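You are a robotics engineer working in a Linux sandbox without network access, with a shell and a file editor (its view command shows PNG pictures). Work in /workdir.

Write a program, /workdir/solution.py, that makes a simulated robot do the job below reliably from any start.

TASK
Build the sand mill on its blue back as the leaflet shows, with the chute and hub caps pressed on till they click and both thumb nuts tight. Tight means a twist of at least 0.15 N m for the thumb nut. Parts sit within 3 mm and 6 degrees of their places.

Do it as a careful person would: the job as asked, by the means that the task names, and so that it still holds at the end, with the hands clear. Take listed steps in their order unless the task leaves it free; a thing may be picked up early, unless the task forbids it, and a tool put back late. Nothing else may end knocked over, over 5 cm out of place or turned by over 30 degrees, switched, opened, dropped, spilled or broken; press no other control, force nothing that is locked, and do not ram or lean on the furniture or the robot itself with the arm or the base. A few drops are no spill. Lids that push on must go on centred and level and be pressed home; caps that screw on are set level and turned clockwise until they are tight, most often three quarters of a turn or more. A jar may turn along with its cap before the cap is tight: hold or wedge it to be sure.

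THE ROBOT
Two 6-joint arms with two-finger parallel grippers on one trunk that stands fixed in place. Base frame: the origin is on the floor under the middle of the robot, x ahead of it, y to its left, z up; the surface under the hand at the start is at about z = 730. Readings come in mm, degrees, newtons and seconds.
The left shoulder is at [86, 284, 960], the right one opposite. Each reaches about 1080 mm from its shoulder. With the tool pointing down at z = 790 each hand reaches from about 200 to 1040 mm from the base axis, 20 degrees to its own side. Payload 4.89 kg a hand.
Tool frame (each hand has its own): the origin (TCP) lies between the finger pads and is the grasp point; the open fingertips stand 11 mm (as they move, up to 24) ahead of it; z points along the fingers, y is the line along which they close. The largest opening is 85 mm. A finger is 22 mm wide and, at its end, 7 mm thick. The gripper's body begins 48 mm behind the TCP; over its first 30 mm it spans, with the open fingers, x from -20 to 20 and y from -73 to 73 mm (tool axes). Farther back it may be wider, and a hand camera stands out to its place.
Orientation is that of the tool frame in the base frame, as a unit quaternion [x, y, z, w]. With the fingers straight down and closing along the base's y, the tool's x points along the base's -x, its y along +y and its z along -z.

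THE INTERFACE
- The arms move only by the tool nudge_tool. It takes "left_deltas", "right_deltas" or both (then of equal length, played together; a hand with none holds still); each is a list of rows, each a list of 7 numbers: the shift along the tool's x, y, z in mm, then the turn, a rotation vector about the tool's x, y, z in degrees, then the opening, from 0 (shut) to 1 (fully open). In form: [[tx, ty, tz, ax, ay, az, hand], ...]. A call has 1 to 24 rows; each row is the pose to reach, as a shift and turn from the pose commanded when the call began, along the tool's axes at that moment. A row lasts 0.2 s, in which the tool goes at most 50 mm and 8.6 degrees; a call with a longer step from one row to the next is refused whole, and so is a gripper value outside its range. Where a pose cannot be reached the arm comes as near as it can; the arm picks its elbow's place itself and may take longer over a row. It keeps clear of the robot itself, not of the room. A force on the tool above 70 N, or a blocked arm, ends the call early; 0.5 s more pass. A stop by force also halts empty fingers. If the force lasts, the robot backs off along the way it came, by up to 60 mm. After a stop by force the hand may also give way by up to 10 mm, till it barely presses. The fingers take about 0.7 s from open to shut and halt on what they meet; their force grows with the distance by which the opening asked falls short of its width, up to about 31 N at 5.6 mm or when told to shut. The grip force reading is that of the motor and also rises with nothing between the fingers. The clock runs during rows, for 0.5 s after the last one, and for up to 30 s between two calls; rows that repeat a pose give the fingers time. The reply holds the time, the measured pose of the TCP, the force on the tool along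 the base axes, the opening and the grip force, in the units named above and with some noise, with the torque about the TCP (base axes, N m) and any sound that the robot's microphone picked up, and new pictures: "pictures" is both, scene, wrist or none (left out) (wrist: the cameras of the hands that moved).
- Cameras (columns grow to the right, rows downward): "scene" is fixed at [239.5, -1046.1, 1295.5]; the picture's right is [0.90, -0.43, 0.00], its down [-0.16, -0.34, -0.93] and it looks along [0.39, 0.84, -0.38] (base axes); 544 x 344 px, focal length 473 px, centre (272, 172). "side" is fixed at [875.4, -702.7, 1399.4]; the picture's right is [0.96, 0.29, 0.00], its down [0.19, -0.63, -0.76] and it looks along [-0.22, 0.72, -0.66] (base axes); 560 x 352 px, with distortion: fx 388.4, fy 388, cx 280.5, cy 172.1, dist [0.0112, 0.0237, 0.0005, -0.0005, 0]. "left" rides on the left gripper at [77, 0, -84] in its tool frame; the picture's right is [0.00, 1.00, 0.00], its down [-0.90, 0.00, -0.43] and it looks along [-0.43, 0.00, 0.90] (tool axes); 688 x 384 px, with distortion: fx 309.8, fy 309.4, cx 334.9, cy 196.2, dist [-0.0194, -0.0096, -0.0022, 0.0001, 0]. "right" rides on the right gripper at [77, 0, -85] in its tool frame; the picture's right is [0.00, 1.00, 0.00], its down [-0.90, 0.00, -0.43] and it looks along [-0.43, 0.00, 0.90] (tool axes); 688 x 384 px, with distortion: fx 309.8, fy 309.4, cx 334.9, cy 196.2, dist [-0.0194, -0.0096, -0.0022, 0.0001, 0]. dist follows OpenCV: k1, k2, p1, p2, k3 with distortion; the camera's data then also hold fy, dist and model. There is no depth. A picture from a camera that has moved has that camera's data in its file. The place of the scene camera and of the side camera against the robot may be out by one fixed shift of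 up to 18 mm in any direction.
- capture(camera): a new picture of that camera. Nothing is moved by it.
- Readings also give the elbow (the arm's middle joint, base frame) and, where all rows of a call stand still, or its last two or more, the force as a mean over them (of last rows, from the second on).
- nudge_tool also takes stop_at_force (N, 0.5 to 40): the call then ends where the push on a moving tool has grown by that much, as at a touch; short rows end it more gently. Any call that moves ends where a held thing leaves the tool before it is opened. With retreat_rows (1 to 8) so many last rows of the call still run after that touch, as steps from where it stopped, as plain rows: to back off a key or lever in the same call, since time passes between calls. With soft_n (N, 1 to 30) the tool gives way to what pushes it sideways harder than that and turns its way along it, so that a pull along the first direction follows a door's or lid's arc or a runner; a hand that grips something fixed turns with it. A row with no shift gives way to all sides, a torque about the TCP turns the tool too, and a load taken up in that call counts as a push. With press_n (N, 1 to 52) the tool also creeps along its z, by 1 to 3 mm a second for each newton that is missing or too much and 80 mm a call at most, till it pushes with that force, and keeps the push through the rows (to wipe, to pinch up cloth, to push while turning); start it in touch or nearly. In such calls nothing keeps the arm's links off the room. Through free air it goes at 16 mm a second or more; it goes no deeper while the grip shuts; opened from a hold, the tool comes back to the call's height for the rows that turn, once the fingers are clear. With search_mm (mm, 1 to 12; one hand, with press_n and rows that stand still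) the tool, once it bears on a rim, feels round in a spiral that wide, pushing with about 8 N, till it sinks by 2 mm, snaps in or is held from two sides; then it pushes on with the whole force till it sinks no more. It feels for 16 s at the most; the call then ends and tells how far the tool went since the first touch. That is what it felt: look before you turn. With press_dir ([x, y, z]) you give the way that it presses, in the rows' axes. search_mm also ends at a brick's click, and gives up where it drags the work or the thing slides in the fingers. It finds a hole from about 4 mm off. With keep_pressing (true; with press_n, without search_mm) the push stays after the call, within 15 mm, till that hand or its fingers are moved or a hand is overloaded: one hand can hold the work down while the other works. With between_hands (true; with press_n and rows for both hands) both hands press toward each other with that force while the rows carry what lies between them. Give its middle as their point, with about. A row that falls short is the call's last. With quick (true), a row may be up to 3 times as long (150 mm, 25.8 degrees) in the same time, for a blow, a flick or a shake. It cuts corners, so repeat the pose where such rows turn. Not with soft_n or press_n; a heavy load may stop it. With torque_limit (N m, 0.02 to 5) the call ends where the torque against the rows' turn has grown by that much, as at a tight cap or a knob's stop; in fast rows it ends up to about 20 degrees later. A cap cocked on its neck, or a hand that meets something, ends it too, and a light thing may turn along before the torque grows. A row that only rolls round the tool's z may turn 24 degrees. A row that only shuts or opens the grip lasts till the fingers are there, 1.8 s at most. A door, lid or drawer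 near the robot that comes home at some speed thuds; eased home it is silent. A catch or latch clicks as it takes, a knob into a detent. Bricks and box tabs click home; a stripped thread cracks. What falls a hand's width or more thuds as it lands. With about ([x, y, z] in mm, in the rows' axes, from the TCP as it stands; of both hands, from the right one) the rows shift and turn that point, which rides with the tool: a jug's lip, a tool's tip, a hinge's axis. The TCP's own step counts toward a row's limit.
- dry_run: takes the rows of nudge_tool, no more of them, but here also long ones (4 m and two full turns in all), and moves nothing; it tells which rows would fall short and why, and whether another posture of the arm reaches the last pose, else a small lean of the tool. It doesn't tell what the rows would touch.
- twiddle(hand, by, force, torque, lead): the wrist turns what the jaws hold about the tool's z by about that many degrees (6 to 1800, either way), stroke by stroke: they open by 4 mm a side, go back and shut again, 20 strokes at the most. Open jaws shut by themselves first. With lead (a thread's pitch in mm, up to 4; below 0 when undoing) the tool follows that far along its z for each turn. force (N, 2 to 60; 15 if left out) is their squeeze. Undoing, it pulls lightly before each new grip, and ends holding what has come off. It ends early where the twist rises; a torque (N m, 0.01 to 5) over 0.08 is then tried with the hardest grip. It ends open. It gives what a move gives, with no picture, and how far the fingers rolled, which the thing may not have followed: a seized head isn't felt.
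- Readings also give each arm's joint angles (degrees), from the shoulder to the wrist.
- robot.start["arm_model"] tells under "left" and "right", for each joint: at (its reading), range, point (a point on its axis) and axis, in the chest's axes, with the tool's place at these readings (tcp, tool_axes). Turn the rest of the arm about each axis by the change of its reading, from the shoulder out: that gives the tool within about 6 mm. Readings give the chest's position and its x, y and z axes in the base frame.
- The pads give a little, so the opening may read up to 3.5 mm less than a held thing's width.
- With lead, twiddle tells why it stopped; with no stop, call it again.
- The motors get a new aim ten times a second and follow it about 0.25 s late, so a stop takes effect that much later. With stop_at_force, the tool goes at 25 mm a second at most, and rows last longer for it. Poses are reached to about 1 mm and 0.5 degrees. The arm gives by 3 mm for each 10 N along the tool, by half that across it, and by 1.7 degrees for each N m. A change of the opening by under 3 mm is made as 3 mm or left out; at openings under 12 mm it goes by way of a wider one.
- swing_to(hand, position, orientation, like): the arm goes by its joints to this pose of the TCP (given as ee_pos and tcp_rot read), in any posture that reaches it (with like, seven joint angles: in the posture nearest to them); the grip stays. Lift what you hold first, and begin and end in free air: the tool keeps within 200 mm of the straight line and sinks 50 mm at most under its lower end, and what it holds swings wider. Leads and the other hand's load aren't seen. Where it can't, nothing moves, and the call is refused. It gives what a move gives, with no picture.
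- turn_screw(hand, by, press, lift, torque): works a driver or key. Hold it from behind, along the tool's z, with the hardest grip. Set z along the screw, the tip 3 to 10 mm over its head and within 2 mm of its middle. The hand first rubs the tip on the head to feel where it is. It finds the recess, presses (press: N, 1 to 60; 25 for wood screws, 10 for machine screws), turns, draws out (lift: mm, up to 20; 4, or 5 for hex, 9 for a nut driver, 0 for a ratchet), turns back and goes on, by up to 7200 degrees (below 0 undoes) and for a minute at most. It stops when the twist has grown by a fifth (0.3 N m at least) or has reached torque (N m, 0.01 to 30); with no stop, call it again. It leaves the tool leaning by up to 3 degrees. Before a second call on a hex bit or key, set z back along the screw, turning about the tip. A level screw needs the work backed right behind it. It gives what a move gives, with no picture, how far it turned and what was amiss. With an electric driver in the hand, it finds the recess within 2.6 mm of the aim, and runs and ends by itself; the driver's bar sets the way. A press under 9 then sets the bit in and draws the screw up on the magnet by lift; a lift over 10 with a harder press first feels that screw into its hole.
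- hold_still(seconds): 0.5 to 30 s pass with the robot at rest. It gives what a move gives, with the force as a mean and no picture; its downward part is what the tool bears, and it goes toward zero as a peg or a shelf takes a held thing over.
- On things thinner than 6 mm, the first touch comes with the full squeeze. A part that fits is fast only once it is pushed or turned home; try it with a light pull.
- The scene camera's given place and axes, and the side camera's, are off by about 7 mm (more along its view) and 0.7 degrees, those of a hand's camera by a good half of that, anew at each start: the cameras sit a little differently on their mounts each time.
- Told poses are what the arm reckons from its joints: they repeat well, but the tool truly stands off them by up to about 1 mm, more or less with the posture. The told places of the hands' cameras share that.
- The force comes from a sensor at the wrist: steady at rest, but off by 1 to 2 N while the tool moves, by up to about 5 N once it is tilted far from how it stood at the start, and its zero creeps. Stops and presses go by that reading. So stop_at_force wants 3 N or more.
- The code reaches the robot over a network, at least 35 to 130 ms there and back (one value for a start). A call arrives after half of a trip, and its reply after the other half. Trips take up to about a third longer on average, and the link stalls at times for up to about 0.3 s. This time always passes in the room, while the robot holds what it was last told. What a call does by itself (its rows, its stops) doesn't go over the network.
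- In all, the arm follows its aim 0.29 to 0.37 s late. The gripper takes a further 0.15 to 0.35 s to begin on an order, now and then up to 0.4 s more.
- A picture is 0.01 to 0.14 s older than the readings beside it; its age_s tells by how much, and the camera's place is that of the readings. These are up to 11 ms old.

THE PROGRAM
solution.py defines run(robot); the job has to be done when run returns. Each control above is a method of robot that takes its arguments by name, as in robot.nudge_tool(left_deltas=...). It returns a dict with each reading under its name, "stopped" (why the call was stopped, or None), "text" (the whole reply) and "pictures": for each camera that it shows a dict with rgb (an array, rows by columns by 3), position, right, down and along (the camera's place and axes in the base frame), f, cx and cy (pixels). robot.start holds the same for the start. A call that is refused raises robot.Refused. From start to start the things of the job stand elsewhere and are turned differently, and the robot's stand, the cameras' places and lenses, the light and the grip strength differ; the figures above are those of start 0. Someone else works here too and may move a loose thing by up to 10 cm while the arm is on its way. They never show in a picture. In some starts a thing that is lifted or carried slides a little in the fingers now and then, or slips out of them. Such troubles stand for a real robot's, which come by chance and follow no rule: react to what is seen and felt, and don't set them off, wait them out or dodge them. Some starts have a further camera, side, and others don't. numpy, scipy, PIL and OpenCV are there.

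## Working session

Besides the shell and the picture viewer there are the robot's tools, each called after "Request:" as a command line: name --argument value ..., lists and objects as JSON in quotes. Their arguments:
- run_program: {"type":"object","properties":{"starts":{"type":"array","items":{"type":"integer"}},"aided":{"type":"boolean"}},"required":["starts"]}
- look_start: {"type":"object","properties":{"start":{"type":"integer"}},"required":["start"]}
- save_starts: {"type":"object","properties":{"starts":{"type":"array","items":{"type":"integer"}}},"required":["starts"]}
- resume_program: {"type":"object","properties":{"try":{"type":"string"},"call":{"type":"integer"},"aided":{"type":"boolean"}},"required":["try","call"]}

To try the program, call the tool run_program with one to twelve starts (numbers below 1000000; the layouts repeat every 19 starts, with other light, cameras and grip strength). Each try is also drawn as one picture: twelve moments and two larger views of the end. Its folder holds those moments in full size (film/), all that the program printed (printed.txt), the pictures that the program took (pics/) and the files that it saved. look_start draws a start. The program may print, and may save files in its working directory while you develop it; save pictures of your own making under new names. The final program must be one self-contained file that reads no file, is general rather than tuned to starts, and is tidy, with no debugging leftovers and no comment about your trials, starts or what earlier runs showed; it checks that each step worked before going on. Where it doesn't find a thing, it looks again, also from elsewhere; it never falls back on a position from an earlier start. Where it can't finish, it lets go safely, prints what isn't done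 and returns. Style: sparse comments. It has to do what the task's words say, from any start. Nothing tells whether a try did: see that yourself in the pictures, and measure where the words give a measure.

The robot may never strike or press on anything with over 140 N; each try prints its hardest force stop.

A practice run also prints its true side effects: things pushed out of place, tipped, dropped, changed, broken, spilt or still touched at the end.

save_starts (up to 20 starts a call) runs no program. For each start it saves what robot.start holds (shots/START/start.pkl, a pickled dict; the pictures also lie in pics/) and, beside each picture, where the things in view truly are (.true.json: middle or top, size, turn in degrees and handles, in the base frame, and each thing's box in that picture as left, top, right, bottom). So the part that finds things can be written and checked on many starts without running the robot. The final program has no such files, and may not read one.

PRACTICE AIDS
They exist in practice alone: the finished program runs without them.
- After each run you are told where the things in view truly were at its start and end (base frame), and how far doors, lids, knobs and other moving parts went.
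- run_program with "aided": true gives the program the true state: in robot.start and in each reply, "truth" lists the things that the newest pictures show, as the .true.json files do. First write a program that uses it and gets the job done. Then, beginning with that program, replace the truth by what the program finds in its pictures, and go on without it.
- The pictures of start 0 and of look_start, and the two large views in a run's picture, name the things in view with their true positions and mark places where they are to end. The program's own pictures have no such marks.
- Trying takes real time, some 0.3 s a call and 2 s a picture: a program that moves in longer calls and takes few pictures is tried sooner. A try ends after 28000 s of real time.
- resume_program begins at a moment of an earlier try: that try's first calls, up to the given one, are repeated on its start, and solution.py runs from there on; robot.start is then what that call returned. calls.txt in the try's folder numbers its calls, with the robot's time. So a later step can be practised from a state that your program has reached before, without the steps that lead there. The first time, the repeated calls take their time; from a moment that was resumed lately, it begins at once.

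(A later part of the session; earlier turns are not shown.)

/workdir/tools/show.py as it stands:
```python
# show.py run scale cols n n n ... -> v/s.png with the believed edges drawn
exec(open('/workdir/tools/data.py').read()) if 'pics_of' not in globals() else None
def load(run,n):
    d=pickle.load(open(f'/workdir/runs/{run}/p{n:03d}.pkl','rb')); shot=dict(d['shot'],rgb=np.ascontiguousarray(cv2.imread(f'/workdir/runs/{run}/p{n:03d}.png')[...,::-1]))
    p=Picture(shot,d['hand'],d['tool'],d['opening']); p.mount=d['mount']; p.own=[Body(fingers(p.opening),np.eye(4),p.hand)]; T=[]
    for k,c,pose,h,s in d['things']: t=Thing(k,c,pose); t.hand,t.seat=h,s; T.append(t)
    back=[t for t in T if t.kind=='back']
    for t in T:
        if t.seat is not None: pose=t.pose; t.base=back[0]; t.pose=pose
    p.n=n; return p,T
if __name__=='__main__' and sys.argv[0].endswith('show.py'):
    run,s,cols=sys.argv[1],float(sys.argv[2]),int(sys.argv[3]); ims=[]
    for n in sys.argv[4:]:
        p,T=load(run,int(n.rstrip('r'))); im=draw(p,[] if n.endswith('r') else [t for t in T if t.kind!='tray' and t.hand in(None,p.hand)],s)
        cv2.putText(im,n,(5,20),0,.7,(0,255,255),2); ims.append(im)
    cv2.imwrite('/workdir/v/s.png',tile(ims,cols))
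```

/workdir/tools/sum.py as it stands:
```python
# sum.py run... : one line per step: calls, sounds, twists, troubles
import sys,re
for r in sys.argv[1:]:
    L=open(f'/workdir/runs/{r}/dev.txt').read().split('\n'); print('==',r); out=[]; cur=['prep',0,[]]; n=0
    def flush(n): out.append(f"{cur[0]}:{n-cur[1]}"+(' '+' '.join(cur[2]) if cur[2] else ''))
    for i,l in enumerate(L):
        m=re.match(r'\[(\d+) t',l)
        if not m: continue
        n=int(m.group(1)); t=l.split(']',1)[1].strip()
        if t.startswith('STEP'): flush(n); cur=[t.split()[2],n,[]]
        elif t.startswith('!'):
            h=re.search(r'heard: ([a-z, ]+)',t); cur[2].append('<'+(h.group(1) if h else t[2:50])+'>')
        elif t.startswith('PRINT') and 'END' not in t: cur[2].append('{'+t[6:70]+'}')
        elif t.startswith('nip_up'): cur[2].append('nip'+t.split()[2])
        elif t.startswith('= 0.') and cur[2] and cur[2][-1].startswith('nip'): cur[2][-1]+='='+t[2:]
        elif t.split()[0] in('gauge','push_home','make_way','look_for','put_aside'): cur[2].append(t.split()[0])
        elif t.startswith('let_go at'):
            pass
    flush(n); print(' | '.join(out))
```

```bash
cd /workdir; python3 tools/sum.py 033_start231 033_start235 033_start228; grep -n "STEP\|PRINT\|~true\|!\|gone\|moved\|gauge" runs/033_start238/dev.txt | cut -c1-190 | head -70
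```

```text
== 033_start231
prep:33 | axle:22 | axle:22 | axle:22 | chute:25 <snap> | wheel:22 | wheel:22 | wheel:22 | hopper:22 | foot:22 | bar:22 | nut:78 | nut:124 nip5=0.29 nip5=0.27 | cap:24 <snap> | cap:24 <snap> | cap:31 <snap>
== 033_start235
prep:70 put_aside | axle:22 | axle:22 | axle:22 | chute:26 <snap> | wheel:23 | wheel:22 | wheel:22 | hopper:46 make_way put_aside | foot:22 | bar:22 | nut:80 | nut:125 nip5=0.24 nip5=0.28 | cap:25 <snap> | cap:24 <snap> | cap:28 <snap>
== 033_start228
prep:43 | axle:22 | axle:22 | axle:22 | chute:26 <snap> | wheel:23 | wheel:22 | wheel:22 | hopper:25 | foot:22 | bar:28 | nut:76 | nut:125 nip5=0.28 nip5=0.30 | cap:25 <snap> | cap:42 <snap> <pop> push_home <snap> | cap:28 <snap>
41:[47 t93 r132]    ~true p21 sand mill back [765.0, -22.0, 762.0] yaw -21.0 tilt 0 [730.0, 794.0]
43:[47 t93 r132] STEP 0 axle None
56:[60 t115 r161] ! stopped in row 14 (left hand): the held thing left the tool; the commanded pose is now the measured one
58:[60 t115 r161] PRINT Trying again: the axle slipped out of the hand.
60:[64 t120 r166] STEP 0 axle None
62:[67 t124 r170]    ~true p25 steel axle [791.0, 10.0, 761.0] yaw -139.0 tilt 5 [735.0, 787.0]
66:[67 t124 r170] STEP 1 axle None
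87:[89 t158 r219]    ~true p31 steel axle [747.0, -30.0, 761.0] yaw -110.0 tilt 0 [735.0, 787.0]
91:[89 t158 r219] STEP 2 axle None
113:[110 t189 r268] ! stopped in row 4 (left hand): the held thing left the tool; the commanded pose is now the measured one
115:[110 t189 r268] PRINT Trying again: the axle slipped out of the hand.
117:[113 t193 r271] STEP 2 axle None
119:[116 t196 r276]    ~true p38 steel axle [765.0, -63.0, 742.0] yaw -11.0 tilt 101 [734.0, 751.0]
127:[123 t212 r295]   moved tray[765.1 270.3 730.   91.9] [-2.8  5.1  0. ]
139:[141 t271 r374] gauge r
148:[155 t295 r405]    ~true p48 steel axle [776.0, -114.0, 738.0] yaw -138.0 tilt 90 [734.0, 742.0]
155:[157 t300 r411] PRINT Trying again: the axle is not on its seat.
157:[159 t302 r413] STEP 2 axle None
182:[217 t447 r581]   moved bar[ 777.6 -253.5  742.   -89. ] [-0.3  2.   0. ]
215:[265 t548 r710]      ~true p92 red paddle wheel [864.0, 139.0, 774.0] yaw 147.0 tilt 18 [749.0, 800.0]
216:[265 t548 r710]      ~true p92 yellow paddle wheel [883.0, 305.0, 767.0] yaw -73.0 tilt 18 [743.0, 792.0]
217:[265 t548 r710]      ~true p92 green paddle wheel [793.0, 235.0, 797.0] yaw 173.0 tilt 18 [774.0, 820.0]
218:[265 t548 r710]      ~true p92 hub cap [883.0, 229.0, 758.0] yaw 176.0 tilt 18 [749.0, 767.0]
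219:[265 t548 r710]      ~true p92 hub cap [790.0, 122.0, 789.0] yaw 110.0 tilt 18 [779.0, 799.0]
220:[265 t548 r710]      ~true p92 hub cap [733.0, 115.0, 808.0] yaw 18.0 tilt 18 [798.0, 818.0]
226:[271 t555 r724]    ~true p93 red paddle wheel [850.0, 140.0, 753.0] yaw 147.0 tilt 1 [738.0, 769.0]
227:[271 t555 r724]    ~true p93 yellow paddle wheel [875.0, 302.0, 750.0] yaw -73.0 tilt 1 [734.0, 766.0]
228:[271 t555 r724]    ~true p93 green paddle wheel [785.0, 234.0, 751.0] yaw 172.0 tilt 1 [736.0, 767.0]
229:[271 t555 r724]    ~true p93 hub cap [875.0, 227.0, 743.0] yaw 176.0 tilt 1 [736.0, 749.0]
230:[271 t555 r724]    ~true p93 hub cap [782.0, 121.0, 745.0] yaw 111.0 tilt 1 [738.0, 751.0]
231:[271 t555 r724]    ~true p93 hub cap [726.0, 115.0, 745.0] yaw 18.0 tilt 1 [738.0, 751.0]
244:[273 t559 r728]   moved tray[799.3 226.7 730.   89.9] [ 34.2 -43.6   0. ]
245:[273 t559 r728]   gone wheel[825.4 175.  734.   26.7]
246:[273 t559 r728]   gone wheel[847.1 340.3 734.   47. ]
247:[273 t559 r728]   gone wheel[751.6 272.5 734.   52.6]
248:[273 t559 r728]   gone cap[849.9 264.2 734.   42.7]
249:[273 t559 r728]   gone cap[749.2 159.  734.    7.1]
250:[273 t559 r728]   gone cap[689.9 152.3 734.    6.4]
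251:[273 t559 r728]   gone socket[673.2 241.4 734.   90. ]
252:[273 t559 r728]   gone socket[673.2 291.2 734.   90. ]
253:[273 t559 r728]   gone socket[673.  341.4 734.   90. ]
305:[384 t822 r1028]   moved bar[ 777.9 -257.8  742.   -89.8] [ 0.3 -4.3  0. ]
308:[389 t830 r1037]   moved tray[795.2 230.  730.   90.3] [-4.1  3.3  0. ]
313:[399 t844 r1057]   moved bar[ 777.6 -253.9  742.   -89. ] [-0.3  3.9  0. ]
340:[455 t988 r1244]      ~true p172 steel axle [792.0, 12.0, 761.0] yaw -139.0 tilt 6 [735.0, 787.0]
346:[462 t1000 r1259]    ~true p173 steel axle [646.0, -51.0, 733.0] yaw -60.0 tilt 90 [729.0, 737.0]
347:[464 t1004 r1264]   moved bar[ 779.9 -254.6  742.   -88.9] [2.5 0.9 0. ]
357:[479 t1059 r1338] ! stopped in row 4 (right hand): the held thing left the tool; the commanded pose is now the measured one
359:[479 t1059 r1338] PRINT Trying again: the axle slipped out of the hand.
361:[482 t1062 r1341] STEP 2 axle None
363:[485 t1065 r1347]    ~true p178 steel axle [628.0, -80.0, 733.0] yaw 159.0 tilt 90 [729.0, 736.0]
376:[505 t1133 r1438] gauge r
408:[546 t1188 r1532]   ~true p194 sand mill back [767.0, -21.0, 762.0] yaw -20.0 tilt 0 [730.0, 794.0]
410:[546 t1188 r1532]   ~true p194 steel axle [749.0, -29.0, 761.0] yaw -110.0 tilt 0 [735.0, 787.0]
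452:[589 t1245 r1624] PRINT Trying again: the axle did not go onto its seat.
454:[593 t1249 r1630] STEP 2 axle None
458:[596 t1252 r1635] gauge r
459:[599 t1260 r1645]  ! right hand out of reach, approached as far as the arm can: row 8 (row 8: joint 3 at its end (1 is at the shoulder); short by 4.0 mm and 0.0 degrees)
466:[608 t1270 r1662] ! right hand out of reach, approached as far as the arm can: row 1 (row 1: joint 3 at its end (1 is at the shoulder); short by 5.0 mm and 1.0 degrees)
476:[617 t1282 r1683] ! right hand out of reach, approached as far as the arm can: row 4 (row 4: joint 3 at its end (1 is at the shoulder); short by 10.0 mm and 0.0 degrees)
507:[650 t1323 r1752] ! right hand out of reach, approached as far as the arm can: row 1 (row 1: joint 3 at its end (1 is at the shoulder); short by 3.0 mm and 0.0 degrees)
541:[682 t1364 r1823] PRINT Trying again: the axle did not go onto its seat.
543:[686 t1370 r1831] STEP 2 axle None
547:[689 t1373 r1836] gauge r
548:[690 t1374 r1837]  ! right hand out of reach, approached as far as the arm can: row 1 (row 1: joint 3 at its end (1 is at the shoulder); short by 7.0 mm and 0.0 degrees)
625:[775 t1491 r2031] PRINT Trying again: the axle did not go onto its seat.
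627:[779 t1497 r2038] STEP 2 axle None
631:[782 t1499 r2042] gauge r
632:[783 t1500 r2044]  ! right hand out of reach, approached as far as the arm can: row 1 (row 1: joint 3 at its end (1 is at the shoulder); short by 6.0 mm and 0.0 degrees)
711:[868 t1612 r2230] PRINT Trying again: the axle did not go onto its seat.
```

View /workdir/runs/033_start238/film.png

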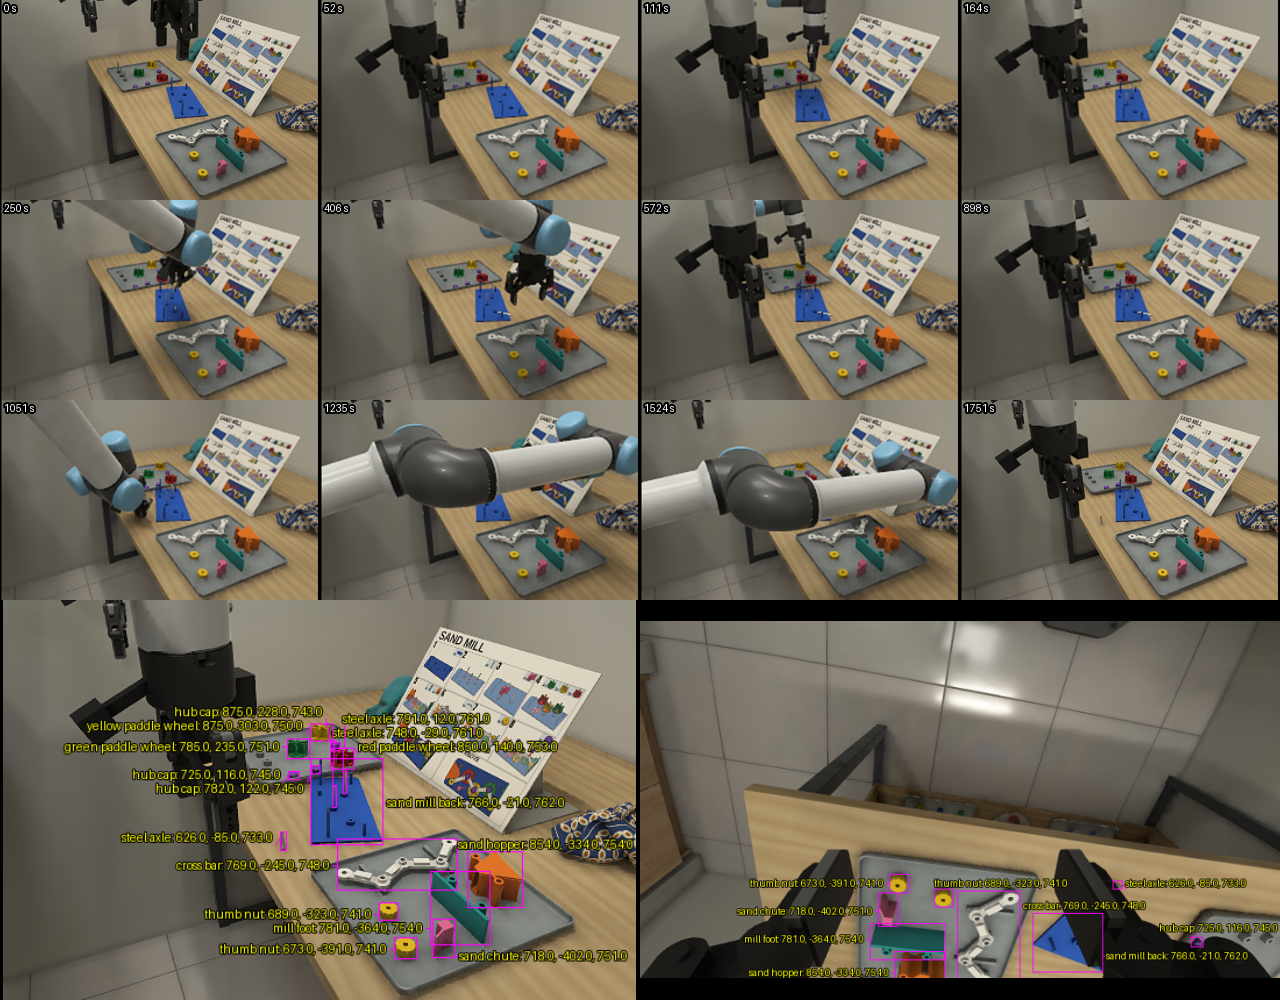

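```bash
cd /workdir; sed -n 43,66p runs/033_start238/dev.txt | cut -c1-200; sed -n 100,157p runs/033_start238/dev.txt | cut -c1-200; grep -n "^\(5[5-9]\|60\|10[5-9]\|110\) " runs/033_start238/calls_dev.txt | cut -c1-230
```

```text
[47 t93 r132] STEP 0 axle None
[47 t93 r132]  plan l axle 0.1 lean 0 head 1/-7 goal lean 0 w6 0.4s
[47 t93 r132] inspect l stand[673.  240.6 734.   90. ] [673.  240.6 788.8  14. ]
[49 t96 r136]   fit shows p22 stand [ 0.6 -0.4  0.   0.   0.   0. ] s0.83  
[49 t96 r136]   fit trace_rim p22 rim [-0.1  2.3  0.   0.   0.  -0. ] s0.87  
[49 t96 r136]  = True
[49 t96 r136]  plan l axle 0.1 lean 0 head 1/-7 goal lean 0 w6 0.0s
[49 t96 r136] reach_for l stand[673.3 241.2 734.   90. ] [673.3 241.2 788.8  26.6] 22
[52 t100 r141]   fit shows p23 stand [0.2 0.2 0.  0.  0.  0. ] s0.86  
[53 t103 r144]  = True
[58 t110 r155]   ~inhand p24 steel axle [ 0.   0.2 29. ] tilt 0 believed [ 0.  0. 29.] 0
[58 t110 r155]  held p24 [ 0.1  0.1 -0.2  0.   0.1  0. ] s0.94/50  w6.0
[58 t110 r155]  fit fit_back p24 back [-0.7  0.3  0.   0.   0.   0.1] s0.95/1068
[60 t115 r161] ! stopped in row 14 (left hand): the held thing left the tool; the commanded pose is now the measured one
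[60 t115 r161] lose axle[791.   10.3 756.   68.8]
[60 t115 r161] PRINT Trying again: the axle slipped out of the hand.
[60 t115 r161] recover False
[64 t120 r166] STEP 0 axle None
[64 t120 r166] confirm axle[791.   10.3 756.   68.8]
[67 t124 r170]    ~true p25 steel axle [791.0, 10.0, 761.0] yaw -139.0 tilt 5 [735.0, 787.0]
[67 t124 r170]   fit fit_back p25 back [ 0.3 -0.3  0.   0.   0.  -0.1] s0.95/629 axle s0.88/96
[67 t124 r170]   fit confirm p25 axle [ 0.4 -0.1  0.  -0.2  0.3 -0. ] s0.92  seat error [ 0.5  0.1  0.1 -1.1  0.8 -0. ]
[67 t124 r170]  = True
[67 t124 r170] STEP 1 axle None
[95 t168 r233]  = True
[100 t176 r248]   ~inhand p34 steel axle [ 0.4 -0.5 28.5] tilt 0 believed [ 0.  0. 29.] 0
[100 t176 r248]  held p34 [-0.3  0.1 -0.3 -0.   0.1 -0. ] s0.94/52  w6.0
[100 t176 r248]  fit fit_back p34 back [ 0.1 -0.3  0.   0.   0.  -0.1] s0.98/951 axle s0.72/96 axle s0.95/96
[103 t182 r256]   ~inhand p35 steel axle [ 0.5 -0.7 41.4] tilt 0 believed [-0.3  0.1 28.7] 0
[103 t182 r256]  held p35 [ 0.5 -0.2 11.2 -0.  -0.1  0. ] s0.70/71  w6.0
[103 t182 r256]  fit line_up p35 back [ 0.1  0.5  0.   0.   0.  -0. ] s0.93/712 axle s0.33/96 axle s0.88/96
[105 t183 r260]   ~inhand p36 steel axle [ 0.2 -1.  41.9] tilt 0 believed [ 0.2 -0.  39.9] 0
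[105 t183 r260]  held p36 [ 0.1  0.2  0.1  0.  -0.   0. ] s0.65/74  w6.0
[105 t183 r260]  fit line_up p36 back [-0.2  0.4  0.   0.   0.  -0. ] s0.97/774 axle s0.86/96 axle s0.88/96
[108 t186 r265]   ~inhand p37 steel axle [ 0.1 -0.7 42. ] tilt 0 believed [ 0.3  0.1 40.1] 0
[108 t186 r265]  held p37 [ 0. -0. -0. -0.  0.  0.] s0.65/74  w6.0
[108 t186 r265]  fit line_up p37 back [ 0.1 -0.1  0.   0.   0.   0.1] s0.95/728 axle s0.84/96 axle s0.88/96
[110 t189 r268] ! stopped in row 4 (left hand): the held thing left the tool; the commanded pose is now the measured one
[110 t189 r268] lose axle[752.6 -86.9 814.5  54.3]
[110 t189 r268] PRINT Trying again: the axle slipped out of the hand.
[110 t189 r268] recover False
[113 t193 r271] STEP 2 axle None
[113 t193 r271] confirm axle[752.6 -86.9 814.5  54.3]
[116 t196 r276]    ~true p38 steel axle [765.0, -63.0, 742.0] yaw -11.0 tilt 101 [734.0, 751.0]
[116 t196 r276]   fit fit_back p38 back [ 0.2 -0.1  0.   0.   0.  -0. ] s0.94/760 axle s0.88/96 axle s0.94/96 axle s0.33/96
[116 t196 r276]   fit confirm p38 axle [-0.   0.  -0.  -0.1  0.  -0. ] s0.33  seat error [ 0.   0.1 -0.  -0.2  0.1 -0. ]
[118 t201 r282]   fit fit_back p39 back [0.1 0.  0.  0.  0.  0.1] s0.93/520 axle s0.00/0 axle s0.80/96 axle s0.11/96
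[118 t201 r282]   fit confirm p39 axle [-0.   0.1  0.  -0.  -0.  -0. ] s0.12  seat error [-0.   0.1  0.  -0.  -0.  -0. ]
[118 t201 r282]  lose axle[753.6 -87.3 735.   53.7]
[118 t201 r282]  = False
[118 t201 r282] look_for axle None [753.6 -87.3 760.7]
[123 t212 r295]   moved tray[765.1 270.3 730.   91.9] [-2.8  5.1  0. ]
[123 t212 r295]   missing [('axle', None)]
[130 t242 r334]   fit locate p44 axle [762.6 -57.8 733.    0.    0.   -0. ] s0.19  
[130 t242 r336]   locate 0.99 axle [768.  -59.6 741. ] tilt 90
[130 t242 r337]  plan r axle 52.1 lean 30 head 42/-77 goal lean 60 w6 1.1s
[130 t242 r338] reach_for r axle[ 758.3  -83.5  738.  -112. ] [762.8 -72.6 762.4  68. ] 18
[133 t256 r349]  feel_for r axle[ 758.3  -83.5  738.  -112. ] [762.8 -72.6 762.4  68. ]
[134 t258 r352]   = True
[134 t258 r352]  = True
[139 t268 r371]   ~inhand p45 steel axle [ 1.7  0.3 21.4] tilt 170 believed [ 0.1  0.  28.1] 0
[139 t268 r371]  held p45 [-11.1  -0.2   6.4   0.   -0.1  -0. ] s0.31/51  w6.0
[139 t268 r371]  fit fit_back p45 back [ 0.5 -1.   0.   0.   0.   0.5] s0.95/626 axle s0.88/96 axle s0.99/77
[141 t271 r374] gauge r
[147 t281 r389]   ~inhand p46 steel axle [ 1.7  0.3 21.2] tilt 169 believed [-10.9  -0.2  34.5] 0
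[147 t281 r389]  held p46 [ 0.1  0.3  0.1 -0.   0.9 -0. ] s0.71/45  w6.0
[147 t281 r389]  fit line_up p46 back [ 0.1 -0.2  0.   0.   0.  -0. ] s0.94/755 axle s0.90/96 axle s0.96/96
[150 t285 r395]   ~inhand p47 steel axle [ 2.2 -0.3 20.6] tilt 170 believed [-10.8   0.1  34.6] 0
[150 t285 r395]  held p47 [-0.5 -0.2 -0.3  0.  -0.7  0. ] s0.42/43  w6.0
[150 t285 r395]  fit line_up p47 back [-0.4 -0.   0.   0.   0.   0.1] s0.95/767 axle s0.85/96 axle s0.92/96
[150 t285 r395]  let_go at [ 12.4 -66.4   1.7  -0.6   0.1 149.8]
[152 t288 r397] confirm axle[754.2 -89.1 731.7 129.1]
[155 t295 r405]    ~true p48 steel axle [776.0, -114.0, 738.0] yaw -138.0 tilt 90 [734.0, 742.0]
[155 t295 r405]   fit fit_back p48 back [-1.7  0.7  0.   0.   0.  -0.1] s0.89/919 axle s0.83/96 axle s0.93/96 axle s0.11/96
[155 t295 r405]   fit confirm p48 axle [ 0. -0. -0.  0. -0.  0.] s0.11  seat error [ 0. -0. -0.  0. -0.  0.]
[157 t300 r411]   fit fit_back p49 back [-0.1 -0.2  0.   0.   0.   0.1] s0.93/942 axle s0.56/96 axle s0.81/96 axle s0.48/96
[157 t300 r411]   fit confirm p49 axle [-0.   0.  -0.  -0.4 -0.   0. ] s0.51  seat error [-0.   0.2 -0.  -1.  -0.   0. ]
[157 t300 r411]  lose axle[752.6 -87.5 735.  129.3]
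[157 t300 r411]  = False
[157 t300 r411] PRINT Trying again: the axle is not on its seat.
[157 t300 r411] recover False
[159 t302 r413] STEP 2 axle None
32:55 t106.1 l 4r [  0.  -0. -20.  -0.  -0.  -0.   0.]  -> [673.3, 241.1, 808.7] F[-0.4, -0.7, -0.7] T[0.11, -0.04, 0.0] w6.0 j6 -11.1 
33:56 t107.6 l 4r [  0.1  -0.  -60.9   0.    0.   -0.    0. ]  -> [673.3, 241.2, 870.0] F[-0.7, 0.2, 0.1] T[-0.03, -0.09, -0.01] w6.0 j6 -11.1 
34:57 t110.0 l 9r [-174.1 -193.5   -0.3   -0.    -0.1   21.2    0. ]  -> [790.7, 8.8, 870.0] F[0.1, 0.5, 0.4] T[-0.06, 0.02, 0.0] w6.0 j6 -16.1 
35:59 t111.2 l 2r [0.8 0.3 0.3 0.2 0.2 0.1 0. ]  -> [790.8, 10.3, 869.9] F[-0.6, 0.4, 0.4] T[-0.04, -0.1, 0.0] w6.0 j6 -16.2 
36:60 t114.7 l 16r [-0.  -0.4 67.1 -0.  -0.1  0.   0. ] {'stop_at_force': 5} -> [791.2, 10.1, 810.6] F[-0.4, 0.3, 1.7] T[-0.03, -0.05, 0.01] w0.0 j6 -16.2 stopped in row 14 (left hand): the held thing left the tool; the commanded 
70:106 t184.7 l 3r [ 0.2  0.   1.9  0.   0.  -0.   0. ]  -> [753.5, -87.5, 811.7] F[-0.1, 0.1, 0.4] T[-0.01, -0.02, 0.0] w6.0 j6 -9.0 
71:107 t186.1 l 8r [ 0.1  0.  14.   0.  -0.  -0.   0. ] {'stop_at_force': 5} -> [753.5, -87.6, 809.0] F[0.0, -0.4, 0.1] T[0.06, -0.01, -0.01] w6.0 j6 -9.0 stopped in row 4 (left hand): the force on the tool changed by as much as w
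72:109 t187.5 l 3r [ 0.   0.  -4.8  0.   0.  -0.   0. ]  -> [753.5, -87.4, 813.9] F[-0.1, 0.1, 0.5] T[-0.01, -0.02, -0.01] w6.0 j6 -9.0 
73:110 t188.8 l 4r [  0.    0.1 -66.9   0.    0.    0.    0. ]  -> [752.8, -86.8, 880.3] F[-0.2, -0.2, 0.3] T[0.04, -0.02, -0.01] w0.0 j6 -8.7 stopped in row 4 (left hand): the held thing left the tool; the commanded pose is now t
```

```bash
cd /workdir; sed -n 157,226p runs/033_start238/dev.txt | cut -c1-170; grep -n "^\(25[6-9]\|26[0-9]\) " runs/033_start238/calls_dev.txt | cut -c1-230
```

```text
[159 t302 r413] STEP 2 axle None
[159 t302 r413] confirm axle[752.6 -87.5 735.  129.3]
[162 t308 r420]   fit fit_back p50 back [0.2 0.4 0.  0.  0.  0.1] s0.91/919 axle s0.85/96 axle s0.83/96 axle s0.17/96
[162 t308 r420]   fit confirm p50 axle [ 0.  -0.1 -0.   0.  -0.   0. ] s0.17  seat error [ 0.  -0.1 -0.   0.  -0.   0. ]
[164 t312 r426]   fit fit_back p51 back [ 0.1 -0.1  0.   0.   0.  -0.1] s0.93/939 axle s0.64/96 axle s0.79/96 axle s0.46/96
[164 t312 r426]   fit confirm p51 axle [-0.   0.1 -0.  -0.2 -0.   0. ] s0.47  seat error [-0.   0.2 -0.  -0.8 -0.   0. ]
[164 t312 r426]  lose axle[752.9 -87.4 735.  129.3]
[164 t312 r426]  = False
[164 t312 r426] look_for axle None [752.9 -87.4 760.7]
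[168 t320 r434]   missing [('axle', None)]
[175 t352 r471]   fit locate p56 axle [ 934.2 -163.6  732.9    0.     0.     0. ] s0.04  
[175 t352 r473]   locate 0.42 axle [ 879.5 -187.2  741. ] tilt 90
[182 t370 r489]   fit locate p59 axle [ 835.2 -216.6  733.4    0.     0.    -0. ] s0.32  
[182 t370 r491]   locate 0.60 axle [ 835.2 -216.6  759.1] tilt 0
[189 t388 r511]   fit locate p62 axle [ 712.5 -248.1  733.8    0.     0.    -0. ] s0.27  
[189 t388 r513]   locate 0.72 axle [ 713.9 -230.3  741. ] tilt 90
[196 t406 r532]   fit locate p65 axle [ 822.6 -221.8  733.5    0.     0.     0. ] s0.26  
[196 t406 r534]   locate 0.57 axle [ 829.2 -225.4  733. ] tilt 90
[203 t424 r553]   fit locate p68 axle [ 908.7 -108.4  732.8    0.     0.    -0. ] s0.02  
[203 t424 r555]   locate 0.47 axle [972.  -90.5 733. ] tilt 90
[203 t424 r555] survey ((-94.96 -353.24 320) (-54.96 -153.24 380))
[207 t432 r566]   missing [('axle', None)]
[207 t432 r566] survey ((-94.93 294.64 320) (-54.93 94.64 380))
[212 t440 r574]   missing [('axle', None)]
[212 t440 r574] survey ((-144.96 -373.24 240) (5.04 -373.24 250))
[217 t447 r581]   moved bar[ 777.6 -253.5  742.   -89. ] [-0.3  2.   0. ]
[217 t447 r581]   missing [('axle', None)]
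[217 t447 r581] survey ((-144.93 314.64 240) (5.07 314.64 250))
[222 t454 r588]   missing [('axle', None)]
[222 t454 r588] survey ((85.04 -363.24 380) (-114.96 -163.24 250) (-14.96 -163.24 280))
[229 t464 r598]   missing [('axle', None)]
[229 t464 r598] survey ((85.07 304.64 380) (-114.93 104.64 250) (-14.93 104.64 280))
[236 t475 r611]   new stand[673.7 190.3 734.   91.9]
[236 t475 r611]  plan l axle 0.1 lean 0 head 7/0 goal lean 0 w6 0.1s
[236 t475 r611] inspect l stand[673.7 190.3 734.   91.9] [673.7 190.3 788.8  14. ]
[238 t477 r614]   fit shows p83 stand [ 0.   2.9  0.   0.   0.  -0. ] s0.01  
[238 t477 r614]  lose stand[670.8 190.2 734.   91.9]
[238 t477 r614]  = False
[238 t477 r614] look_for axle None [670.8 190.2 759.8]
[242 t483 r621]   new stand[674.7 190.3 734.   91.9]
[242 t483 r621]  plan l axle 0.1 lean 0 head 7/0 goal lean 0 w6 0.1s
[242 t483 r621] inspect l stand[674.7 190.3 734.   91.9] [674.7 190.3 788.8  14. ]
[244 t487 r625]   fit shows p86 stand [3.1 3.1 0.  0.  0.  0. ] s0.03  
[244 t487 r625]  lose stand[671.5 193.3 734.   91.9]
[244 t487 r625]  = False
[244 t487 r625] look_for axle None [671.5 193.3 759.8]
[248 t493 r631]   missing [('axle', None)]
[255 t525 r670]   fit locate p91 axle [632.7 148.8 734.    0.    0.    0. ] s0.34  
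[255 t525 r672]   locate 0.96 axle [659.3 139.3 737. ] tilt 90
[255 t525 r672] make_way axle[ 633.6  137.5  737.  -176. ] [752.9 -87.4 735.  -20.7]
[255 t525 r672]  put_aside axle[ 633.6  137.5  737.  -176. ] ([645.   64.4 738.8 -90. ] [645.   34.4 738.8 -90. ] [ 657.9   60.9  738.8 -120. ] [ 657.9   30.9  738.8 -120
[255 t525 r673]    plan l axle 34.1 lean 0 head 29/26 goal lean 0 w6 0.9s
[255 t525 r674]   reach_for l axle[ 633.6  137.5  737.  -176. ] [655.  139.  759.1   0. ] 18
[257 t537 r682]    feel_for l axle[ 633.6  137.5  737.  -176. ] [655.  139.  759.1   0. ]
[259 t541 r690]      press 3 0 -> z757.8 j6 17.6 F[-0.2 -0.3  2.8] Tz -0.01 w18.5 
[260 t542 r692]     = True
[260 t542 r692]    = True
[262 t546 r700]   set_down l [730.8  98.6 738.8 180. ]
[265 t548 r710]      ~true p92 red paddle wheel [864.0, 139.0, 774.0] yaw 147.0 tilt 18 [749.0, 800.0]
[265 t548 r710]      ~true p92 yellow paddle wheel [883.0, 305.0, 767.0] yaw -73.0 tilt 18 [743.0, 792.0]
[265 t548 r710]      ~true p92 green paddle wheel [793.0, 235.0, 797.0] yaw 173.0 tilt 18 [774.0, 820.0]
[265 t548 r710]      ~true p92 hub cap [883.0, 229.0, 758.0] yaw 176.0 tilt 18 [749.0, 767.0]
[265 t548 r710]      ~true p92 hub cap [790.0, 122.0, 789.0] yaw 110.0 tilt 18 [779.0, 799.0]
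[265 t548 r710]      ~true p92 hub cap [733.0, 115.0, 808.0] yaw 18.0 tilt 18 [798.0, 818.0]
[265 t548 r710]     held p92 [-3.5 -0.1  0.   0.  -0.2  0. ] s0.25/24  w3.1
[267 t550 r717]     let_go at [ -74.1   99.8   86.2  116.2   21.  -116. ]
[269 t554 r722]    lose axle[731.   98.1 738.8 180. ]
[269 t554 r722]   = True
[269 t554 r722] look_for axle None [705.3  98.1 738.8]
[271 t555 r724]    ~true p93 red paddle wheel [850.0, 140.0, 753.0] yaw 147.0 tilt 1 [738.0, 769.0]
165:256 t533.4 l 19r [ -23.8   -1.8    5.7   -0.1   -0.1 -139.     0.2]  -> [654.8, 139.4, 839.1] F[0.3, 0.2, 0.4] T[-0.04, 0.05, 0.0] w18.5 j6 17.5 
166:257 t537.0 l 15r [-0.  -0.3 63.2  0.1  0.1  0.   0.2] {'stop_at_force': 5} -> [654.8, 139.6, 775.9] F[0.3, 0.2, 1.5] T[-0.03, 0.05, 0.0] w18.5 j6 17.5 
167:258 t539.5 l 10r [-0.1 -0.3 19.8  0.   0.1  0.   0.2] {'stop_at_force': 3} -> [654.5, 138.9, 757.8] F[0.1, -0.5, 1.9] T[0.08, -0.02, 0.0] w18.5 j6 17.6 stopped in row 10 (left hand): the force on the tool changed by as much as
168:259 t541.1 l 5r [0.  0.  0.  0.  0.  0.  0.2] {'press_n': 3} -> [654.4, 138.9, 757.8] F[0.1, -0.5, 1.7] T[0.08, -0.01, -0.01] w18.5 j6 17.6 
169:260 t542.2 l 2r [-0.   0.  -1.4  0.   0.   0.   0.2]  -> [654.5, 139.0, 758.7] F[0.3, -0.3, 0.8] T[0.05, 0.04, 0.0] w18.5 j6 17.5 
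170:261 t544.0 l 3r [0. 0. 0. 0. 0. 0. 0.]  -> [654.7, 138.9, 758.7] F[1.7, -0.4, 2.9] T[-0.02, 0.39, -0.35] w3.1 j6 17.0 
171:262 t545.5 l 4r [ -0.   0. -20.   0.  -0.  -0.   0.]  -> [654.6, 138.3, 778.8] F[0.1, -0.8, -2.4] T[-0.15, 0.07, -0.18] w3.1 j6 17.3 
172:263 t546.9 l 4r [  0.   -0.  -61.5  -0.   -0.    0.    0. ]  -> [654.4, 138.6, 840.7] F[0.5, 0.0, -1.7] T[-0.2, 0.21, -0.01] w4.8 j6 17.9 
173:264 t548.2 l 3r [-43.4 -43.2   0.2   0.1  -0.    4.    0. ]  -> [700.3, 99.0, 840.3] F[-1.0, 1.0, -0.6] T[0.01, 0.08, 0.38] w3.1 j6 16.1 
174:266 t549.4 l 2r [ 3.2 -0.   0.1  0.   0.2  0.1  0. ]  -> [698.0, 98.8, 839.6] F[0.1, 1.0, -1.7] T[0.06, -0.03, 0.17] w3.1 j6 15.8 
175:267 t550.5 l 19r [-0.1 -0.1 85.9  0.   0.1 -0.1  0. ] {'stop_at_force': 4} -> [697.6, 98.4, 838.3] F[0.3, 1.1, -1.9] T[-0.08, 0.08, 0.14] w3.1 j6 15.7 stopped in row 3 (left hand): the force on the tool changed by as much as w
176:268 t552.3 l 3r [0.  0.  0.  0.  0.  0.  0.2]  -> [697.6, 98.5, 838.4] F[-0.5, -0.3, 1.0] T[0.02, -0.06, -0.01] w18.0 j6 15.7 
177:269 t553.7 l 4r [  0.   -0.  -25.    0.   -0.   -0.    0.2]  -> [697.7, 98.5, 863.4] F[0.0, -0.1, 0.8] T[0.02, -0.01, -0.02] w18.0 j6 15.7 
```

```bash
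cd /workdir; sed -n 334,400p runs/033_start238/dev.txt | cut -c1-170; grep -h "held p" runs/0[23]*/dev.txt | grep -o "w[0-9]\.[0-9]$" | sort | uniq -c
```

```text
[447 t967 r1216]   reach_for r axle[ 792.2 -132.6  741.   -48. ] [ 766.1 -103.6  760.8    0. ] 18
[449 t978 r1224]    feel_for r axle[ 792.2 -132.6  741.   -48. ] [ 766.1 -103.6  760.8    0. ]
[450 t980 r1228]     = True
[450 t980 r1228]    = True
[452 t984 r1236]   set_down r [ 667.3  -38.5  738.8 -150. ]
[455 t988 r1244]      ~inhand p172 steel axle [-15.   -0.8  20.4] tilt 90 believed [-13.2   0.   19.8] 90
[455 t988 r1244]      ~true p172 steel axle [792.0, 12.0, 761.0] yaw -139.0 tilt 6 [735.0, 787.0]
[455 t988 r1244]     held p172 [-0.6 -0.1 -0.5  0.  -0.7  0. ] s0.44/43  w6.0
[457 t994 r1251]     let_go at [-84.9 -50.5   4.2  97.   46.1 -97. ]
[459 t997 r1254]    lose axle[ 667.7  -38.5  738.8 -150. ]
[459 t997 r1254]   = True
[459 t997 r1254] look_for axle None [645.4 -51.4 738.8]
[462 t1000 r1259]    ~true p173 steel axle [646.0, -51.0, 733.0] yaw -60.0 tilt 90 [729.0, 737.0]
[464 t1004 r1264]   moved bar[ 779.9 -254.6  742.   -88.9] [2.5 0.9 0. ]
[464 t1004 r1264]   missing [('axle', None)]
[471 t1035 r1310]   fit locate p177 axle [627.3 -63.5 733.1   0.    0.    0. ] s0.28  
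[471 t1035 r1312]   locate 1.26 axle [645.4 -51.4 733. ] tilt 90
[471 t1035 r1314]  plan r axle 50.3 lean 20 head -0/-76 goal lean 70 w6 1.6s
[471 t1035 r1315] reach_for r axle[ 623.6  -65.1  733.  -148. ] [628.9 -61.8 757.4  32. ] 18
[473 t1049 r1326]  feel_for r axle[ 623.6  -65.1  733.  -148. ] [628.9 -61.8 757.4  32. ]
[475 t1053 r1331]    press 3 0 -> z755.7 j6 -12.2 F[ 0.1 -0.4  2.9] Tz 0.05 w18.0 
[476 t1054 r1332]   = True
[476 t1054 r1332]  = True
[479 t1059 r1338] ! stopped in row 4 (right hand): the held thing left the tool; the commanded pose is now the measured one
[479 t1059 r1338] lose axle[ 667.2  -37.9  817.5 -148. ]
[479 t1059 r1338] PRINT Trying again: the axle slipped out of the hand.
[479 t1059 r1338] recover False
[482 t1062 r1341] STEP 2 axle None
[482 t1062 r1341] look_for axle None [645.3 -51.5 817.7]
[485 t1065 r1347]    ~true p178 steel axle [628.0, -80.0, 733.0] yaw 159.0 tilt 90 [729.0, 736.0]
[487 t1069 r1352]   missing [('axle', None)]
[494 t1102 r1399]   fit locate p182 axle [621.  -69.2 733.1   0.    0.   -0. ] s0.18  
[494 t1102 r1402]   locate 1.25 axle [626.6 -80.2 733. ] tilt 90
[494 t1102 r1403]  plan r axle 50.9 lean 20 head 42/-76 goal lean 70 w6 1.7s
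[494 t1102 r1405] reach_for r axle[ 618.6 -104.6  733.  -108. ] [620.5 -98.8 757.4  72. ] 18
[496 t1117 r1417]  feel_for r axle[ 618.6 -104.6  733.  -108. ] [620.5 -98.8 757.4  72. ]
[498 t1121 r1421]    press 3 0 -> z755.9 j6 -59.2 F[-0.1 -0.1  2.7] Tz 0.03 w18.5 
[499 t1122 r1422]   = True
[499 t1122 r1422]  = True
[504 t1132 r1437]   ~inhand p183 steel axle [-9.7 -0.2 28.5] tilt 1 believed [-10.    0.   29.7] 0
[504 t1132 r1437]  held p183 [-2.7  0.1  1.   0.  -0.1  0. ] s0.63/43  w6.0
[504 t1132 r1437]  fit fit_back p183 back [2.8 0.5 0.  0.  0.  0.3] s0.90/405 axle s0.87/78 axle s0.00/0
[505 t1133 r1438] gauge r
[509 t1143 r1454]   press 3 0 -> z788.4 j6 22.4 F[0.8 1.5 2.5] Tz 0.2 w6.0 
[513 t1147 r1462]   ~inhand p184 steel axle [-10.6  -0.2  28.7] tilt 0 believed [-10.1  -0.   29.7] 0
[513 t1147 r1462]  held p184 [ 0.  -0.   0.   0.   0.2 -0. ] s0.41/37  w6.0
[513 t1147 r1462]  fit line_up p184 back [-0.4 -0.4  0.   0.   0.   0.2] s0.88/739 axle s0.79/96 axle s0.94/96
[516 t1149 r1468]   ~inhand p185 steel axle [-10.3   0.1  28.5] tilt 1 believed [-10.1  -0.   29.7] 0
[516 t1149 r1468]  held p185 [-0.   0.  -0.   0.  -0.2  0. ] s0.44/39  w6.0
[516 t1149 r1468]  fit line_up p185 back [ 0.1  0.1  0.   0.   0.  -0.1] s0.87/745 axle s0.73/96 axle s0.93/96
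[520 t1154 r1475]   ~inhand p186 steel axle [-10.1  -0.4  28.7] tilt 0 believed [-10.1   0.   29.7] 0
[520 t1154 r1475]  held p186 [-2.5  0.   0.8 -0.  -0.3  0. ] s0.72/43  w6.0
[520 t1154 r1475]  fit fit_back p186 back [ 0.5  0.4  0.   0.   0.  -0.1] s0.89/408 axle s0.85/84 axle s0.00/0
[523 t1159 r1483]   ~inhand p187 steel axle [-10.7   0.6  28.7] tilt 0 believed [-12.6   0.1  30.5] 0
[523 t1159 r1483]  held p187 [-0.1 -0.1 -0.1  0.  -0.4  0. ] s0.72/39  w6.0
[523 t1159 r1484]  fit line_up p187 back [-0.6 -0.4  0.   0.   0.   0.2] s0.89/732 axle s0.72/96 axle s0.94/96
[526 t1162 r1490]   ~inhand p188 steel axle [-10.3   0.6  28.2] tilt 1 believed [-12.7  -0.   30.4] 0
[526 t1162 r1490]  held p188 [ 0.1  0.   0.1 -0.   0.5 -0. ] s0.62/39  w6.0
[526 t1162 r1490]  fit line_up p188 back [ 0.1 -0.2  0.   0.   0.   0.1] s0.86/744 axle s0.74/96 axle s0.96/96
[530 t1166 r1497]   ~inhand p189 steel axle [-10.5  -0.3  28.4] tilt 0 believed [-12.6  -0.   30.5] 0
[530 t1166 r1497]  held p189 [-0.2  0.1 -0.2  0.  -0.8  0. ] s0.81/42  w6.0
[530 t1166 r1497]  fit fit_back p189 back [ 0.1  0.4  0.   0.   0.  -0.3] s0.90/402 axle s0.84/81 axle s0.00/0
[533 t1172 r1506]   ~inhand p190 steel axle [-9.8  0.3 28.5] tilt 1 believed [-12.8   0.   30.3] 0
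[533 t1172 r1506]  held p190 [ 0.  -0.1  0.  -0.  -0.   0. ] s0.77/39  w6.0
[533 t1172 r1506]  fit line_up p190 back [ 0.2 -0.2  0.   0.   0.   0.1] s0.86/725 axle s0.73/96 axle s0.93/96
[536 t1175 r1512]   ~inhand p191 steel axle [-10.1   0.6  28.1] tilt 1 believed [-12.8  -0.   30.3] 0
[536 t1175 r1512]  held p191 [ 0.2  0.   0.2 -0.   0.9 -0. ] s0.56/39  w6.0
      1 w3.1
     21 w4.7
    114 w4.8
      7 w4.9
      5 w5.0
     86 w5.9
    373 w6.0
    136 w6.1
```

```bash
cd /workdir; python3 tools/show.py 033_start238 1 2 48 52 53 49
```

```text
(no output)
```

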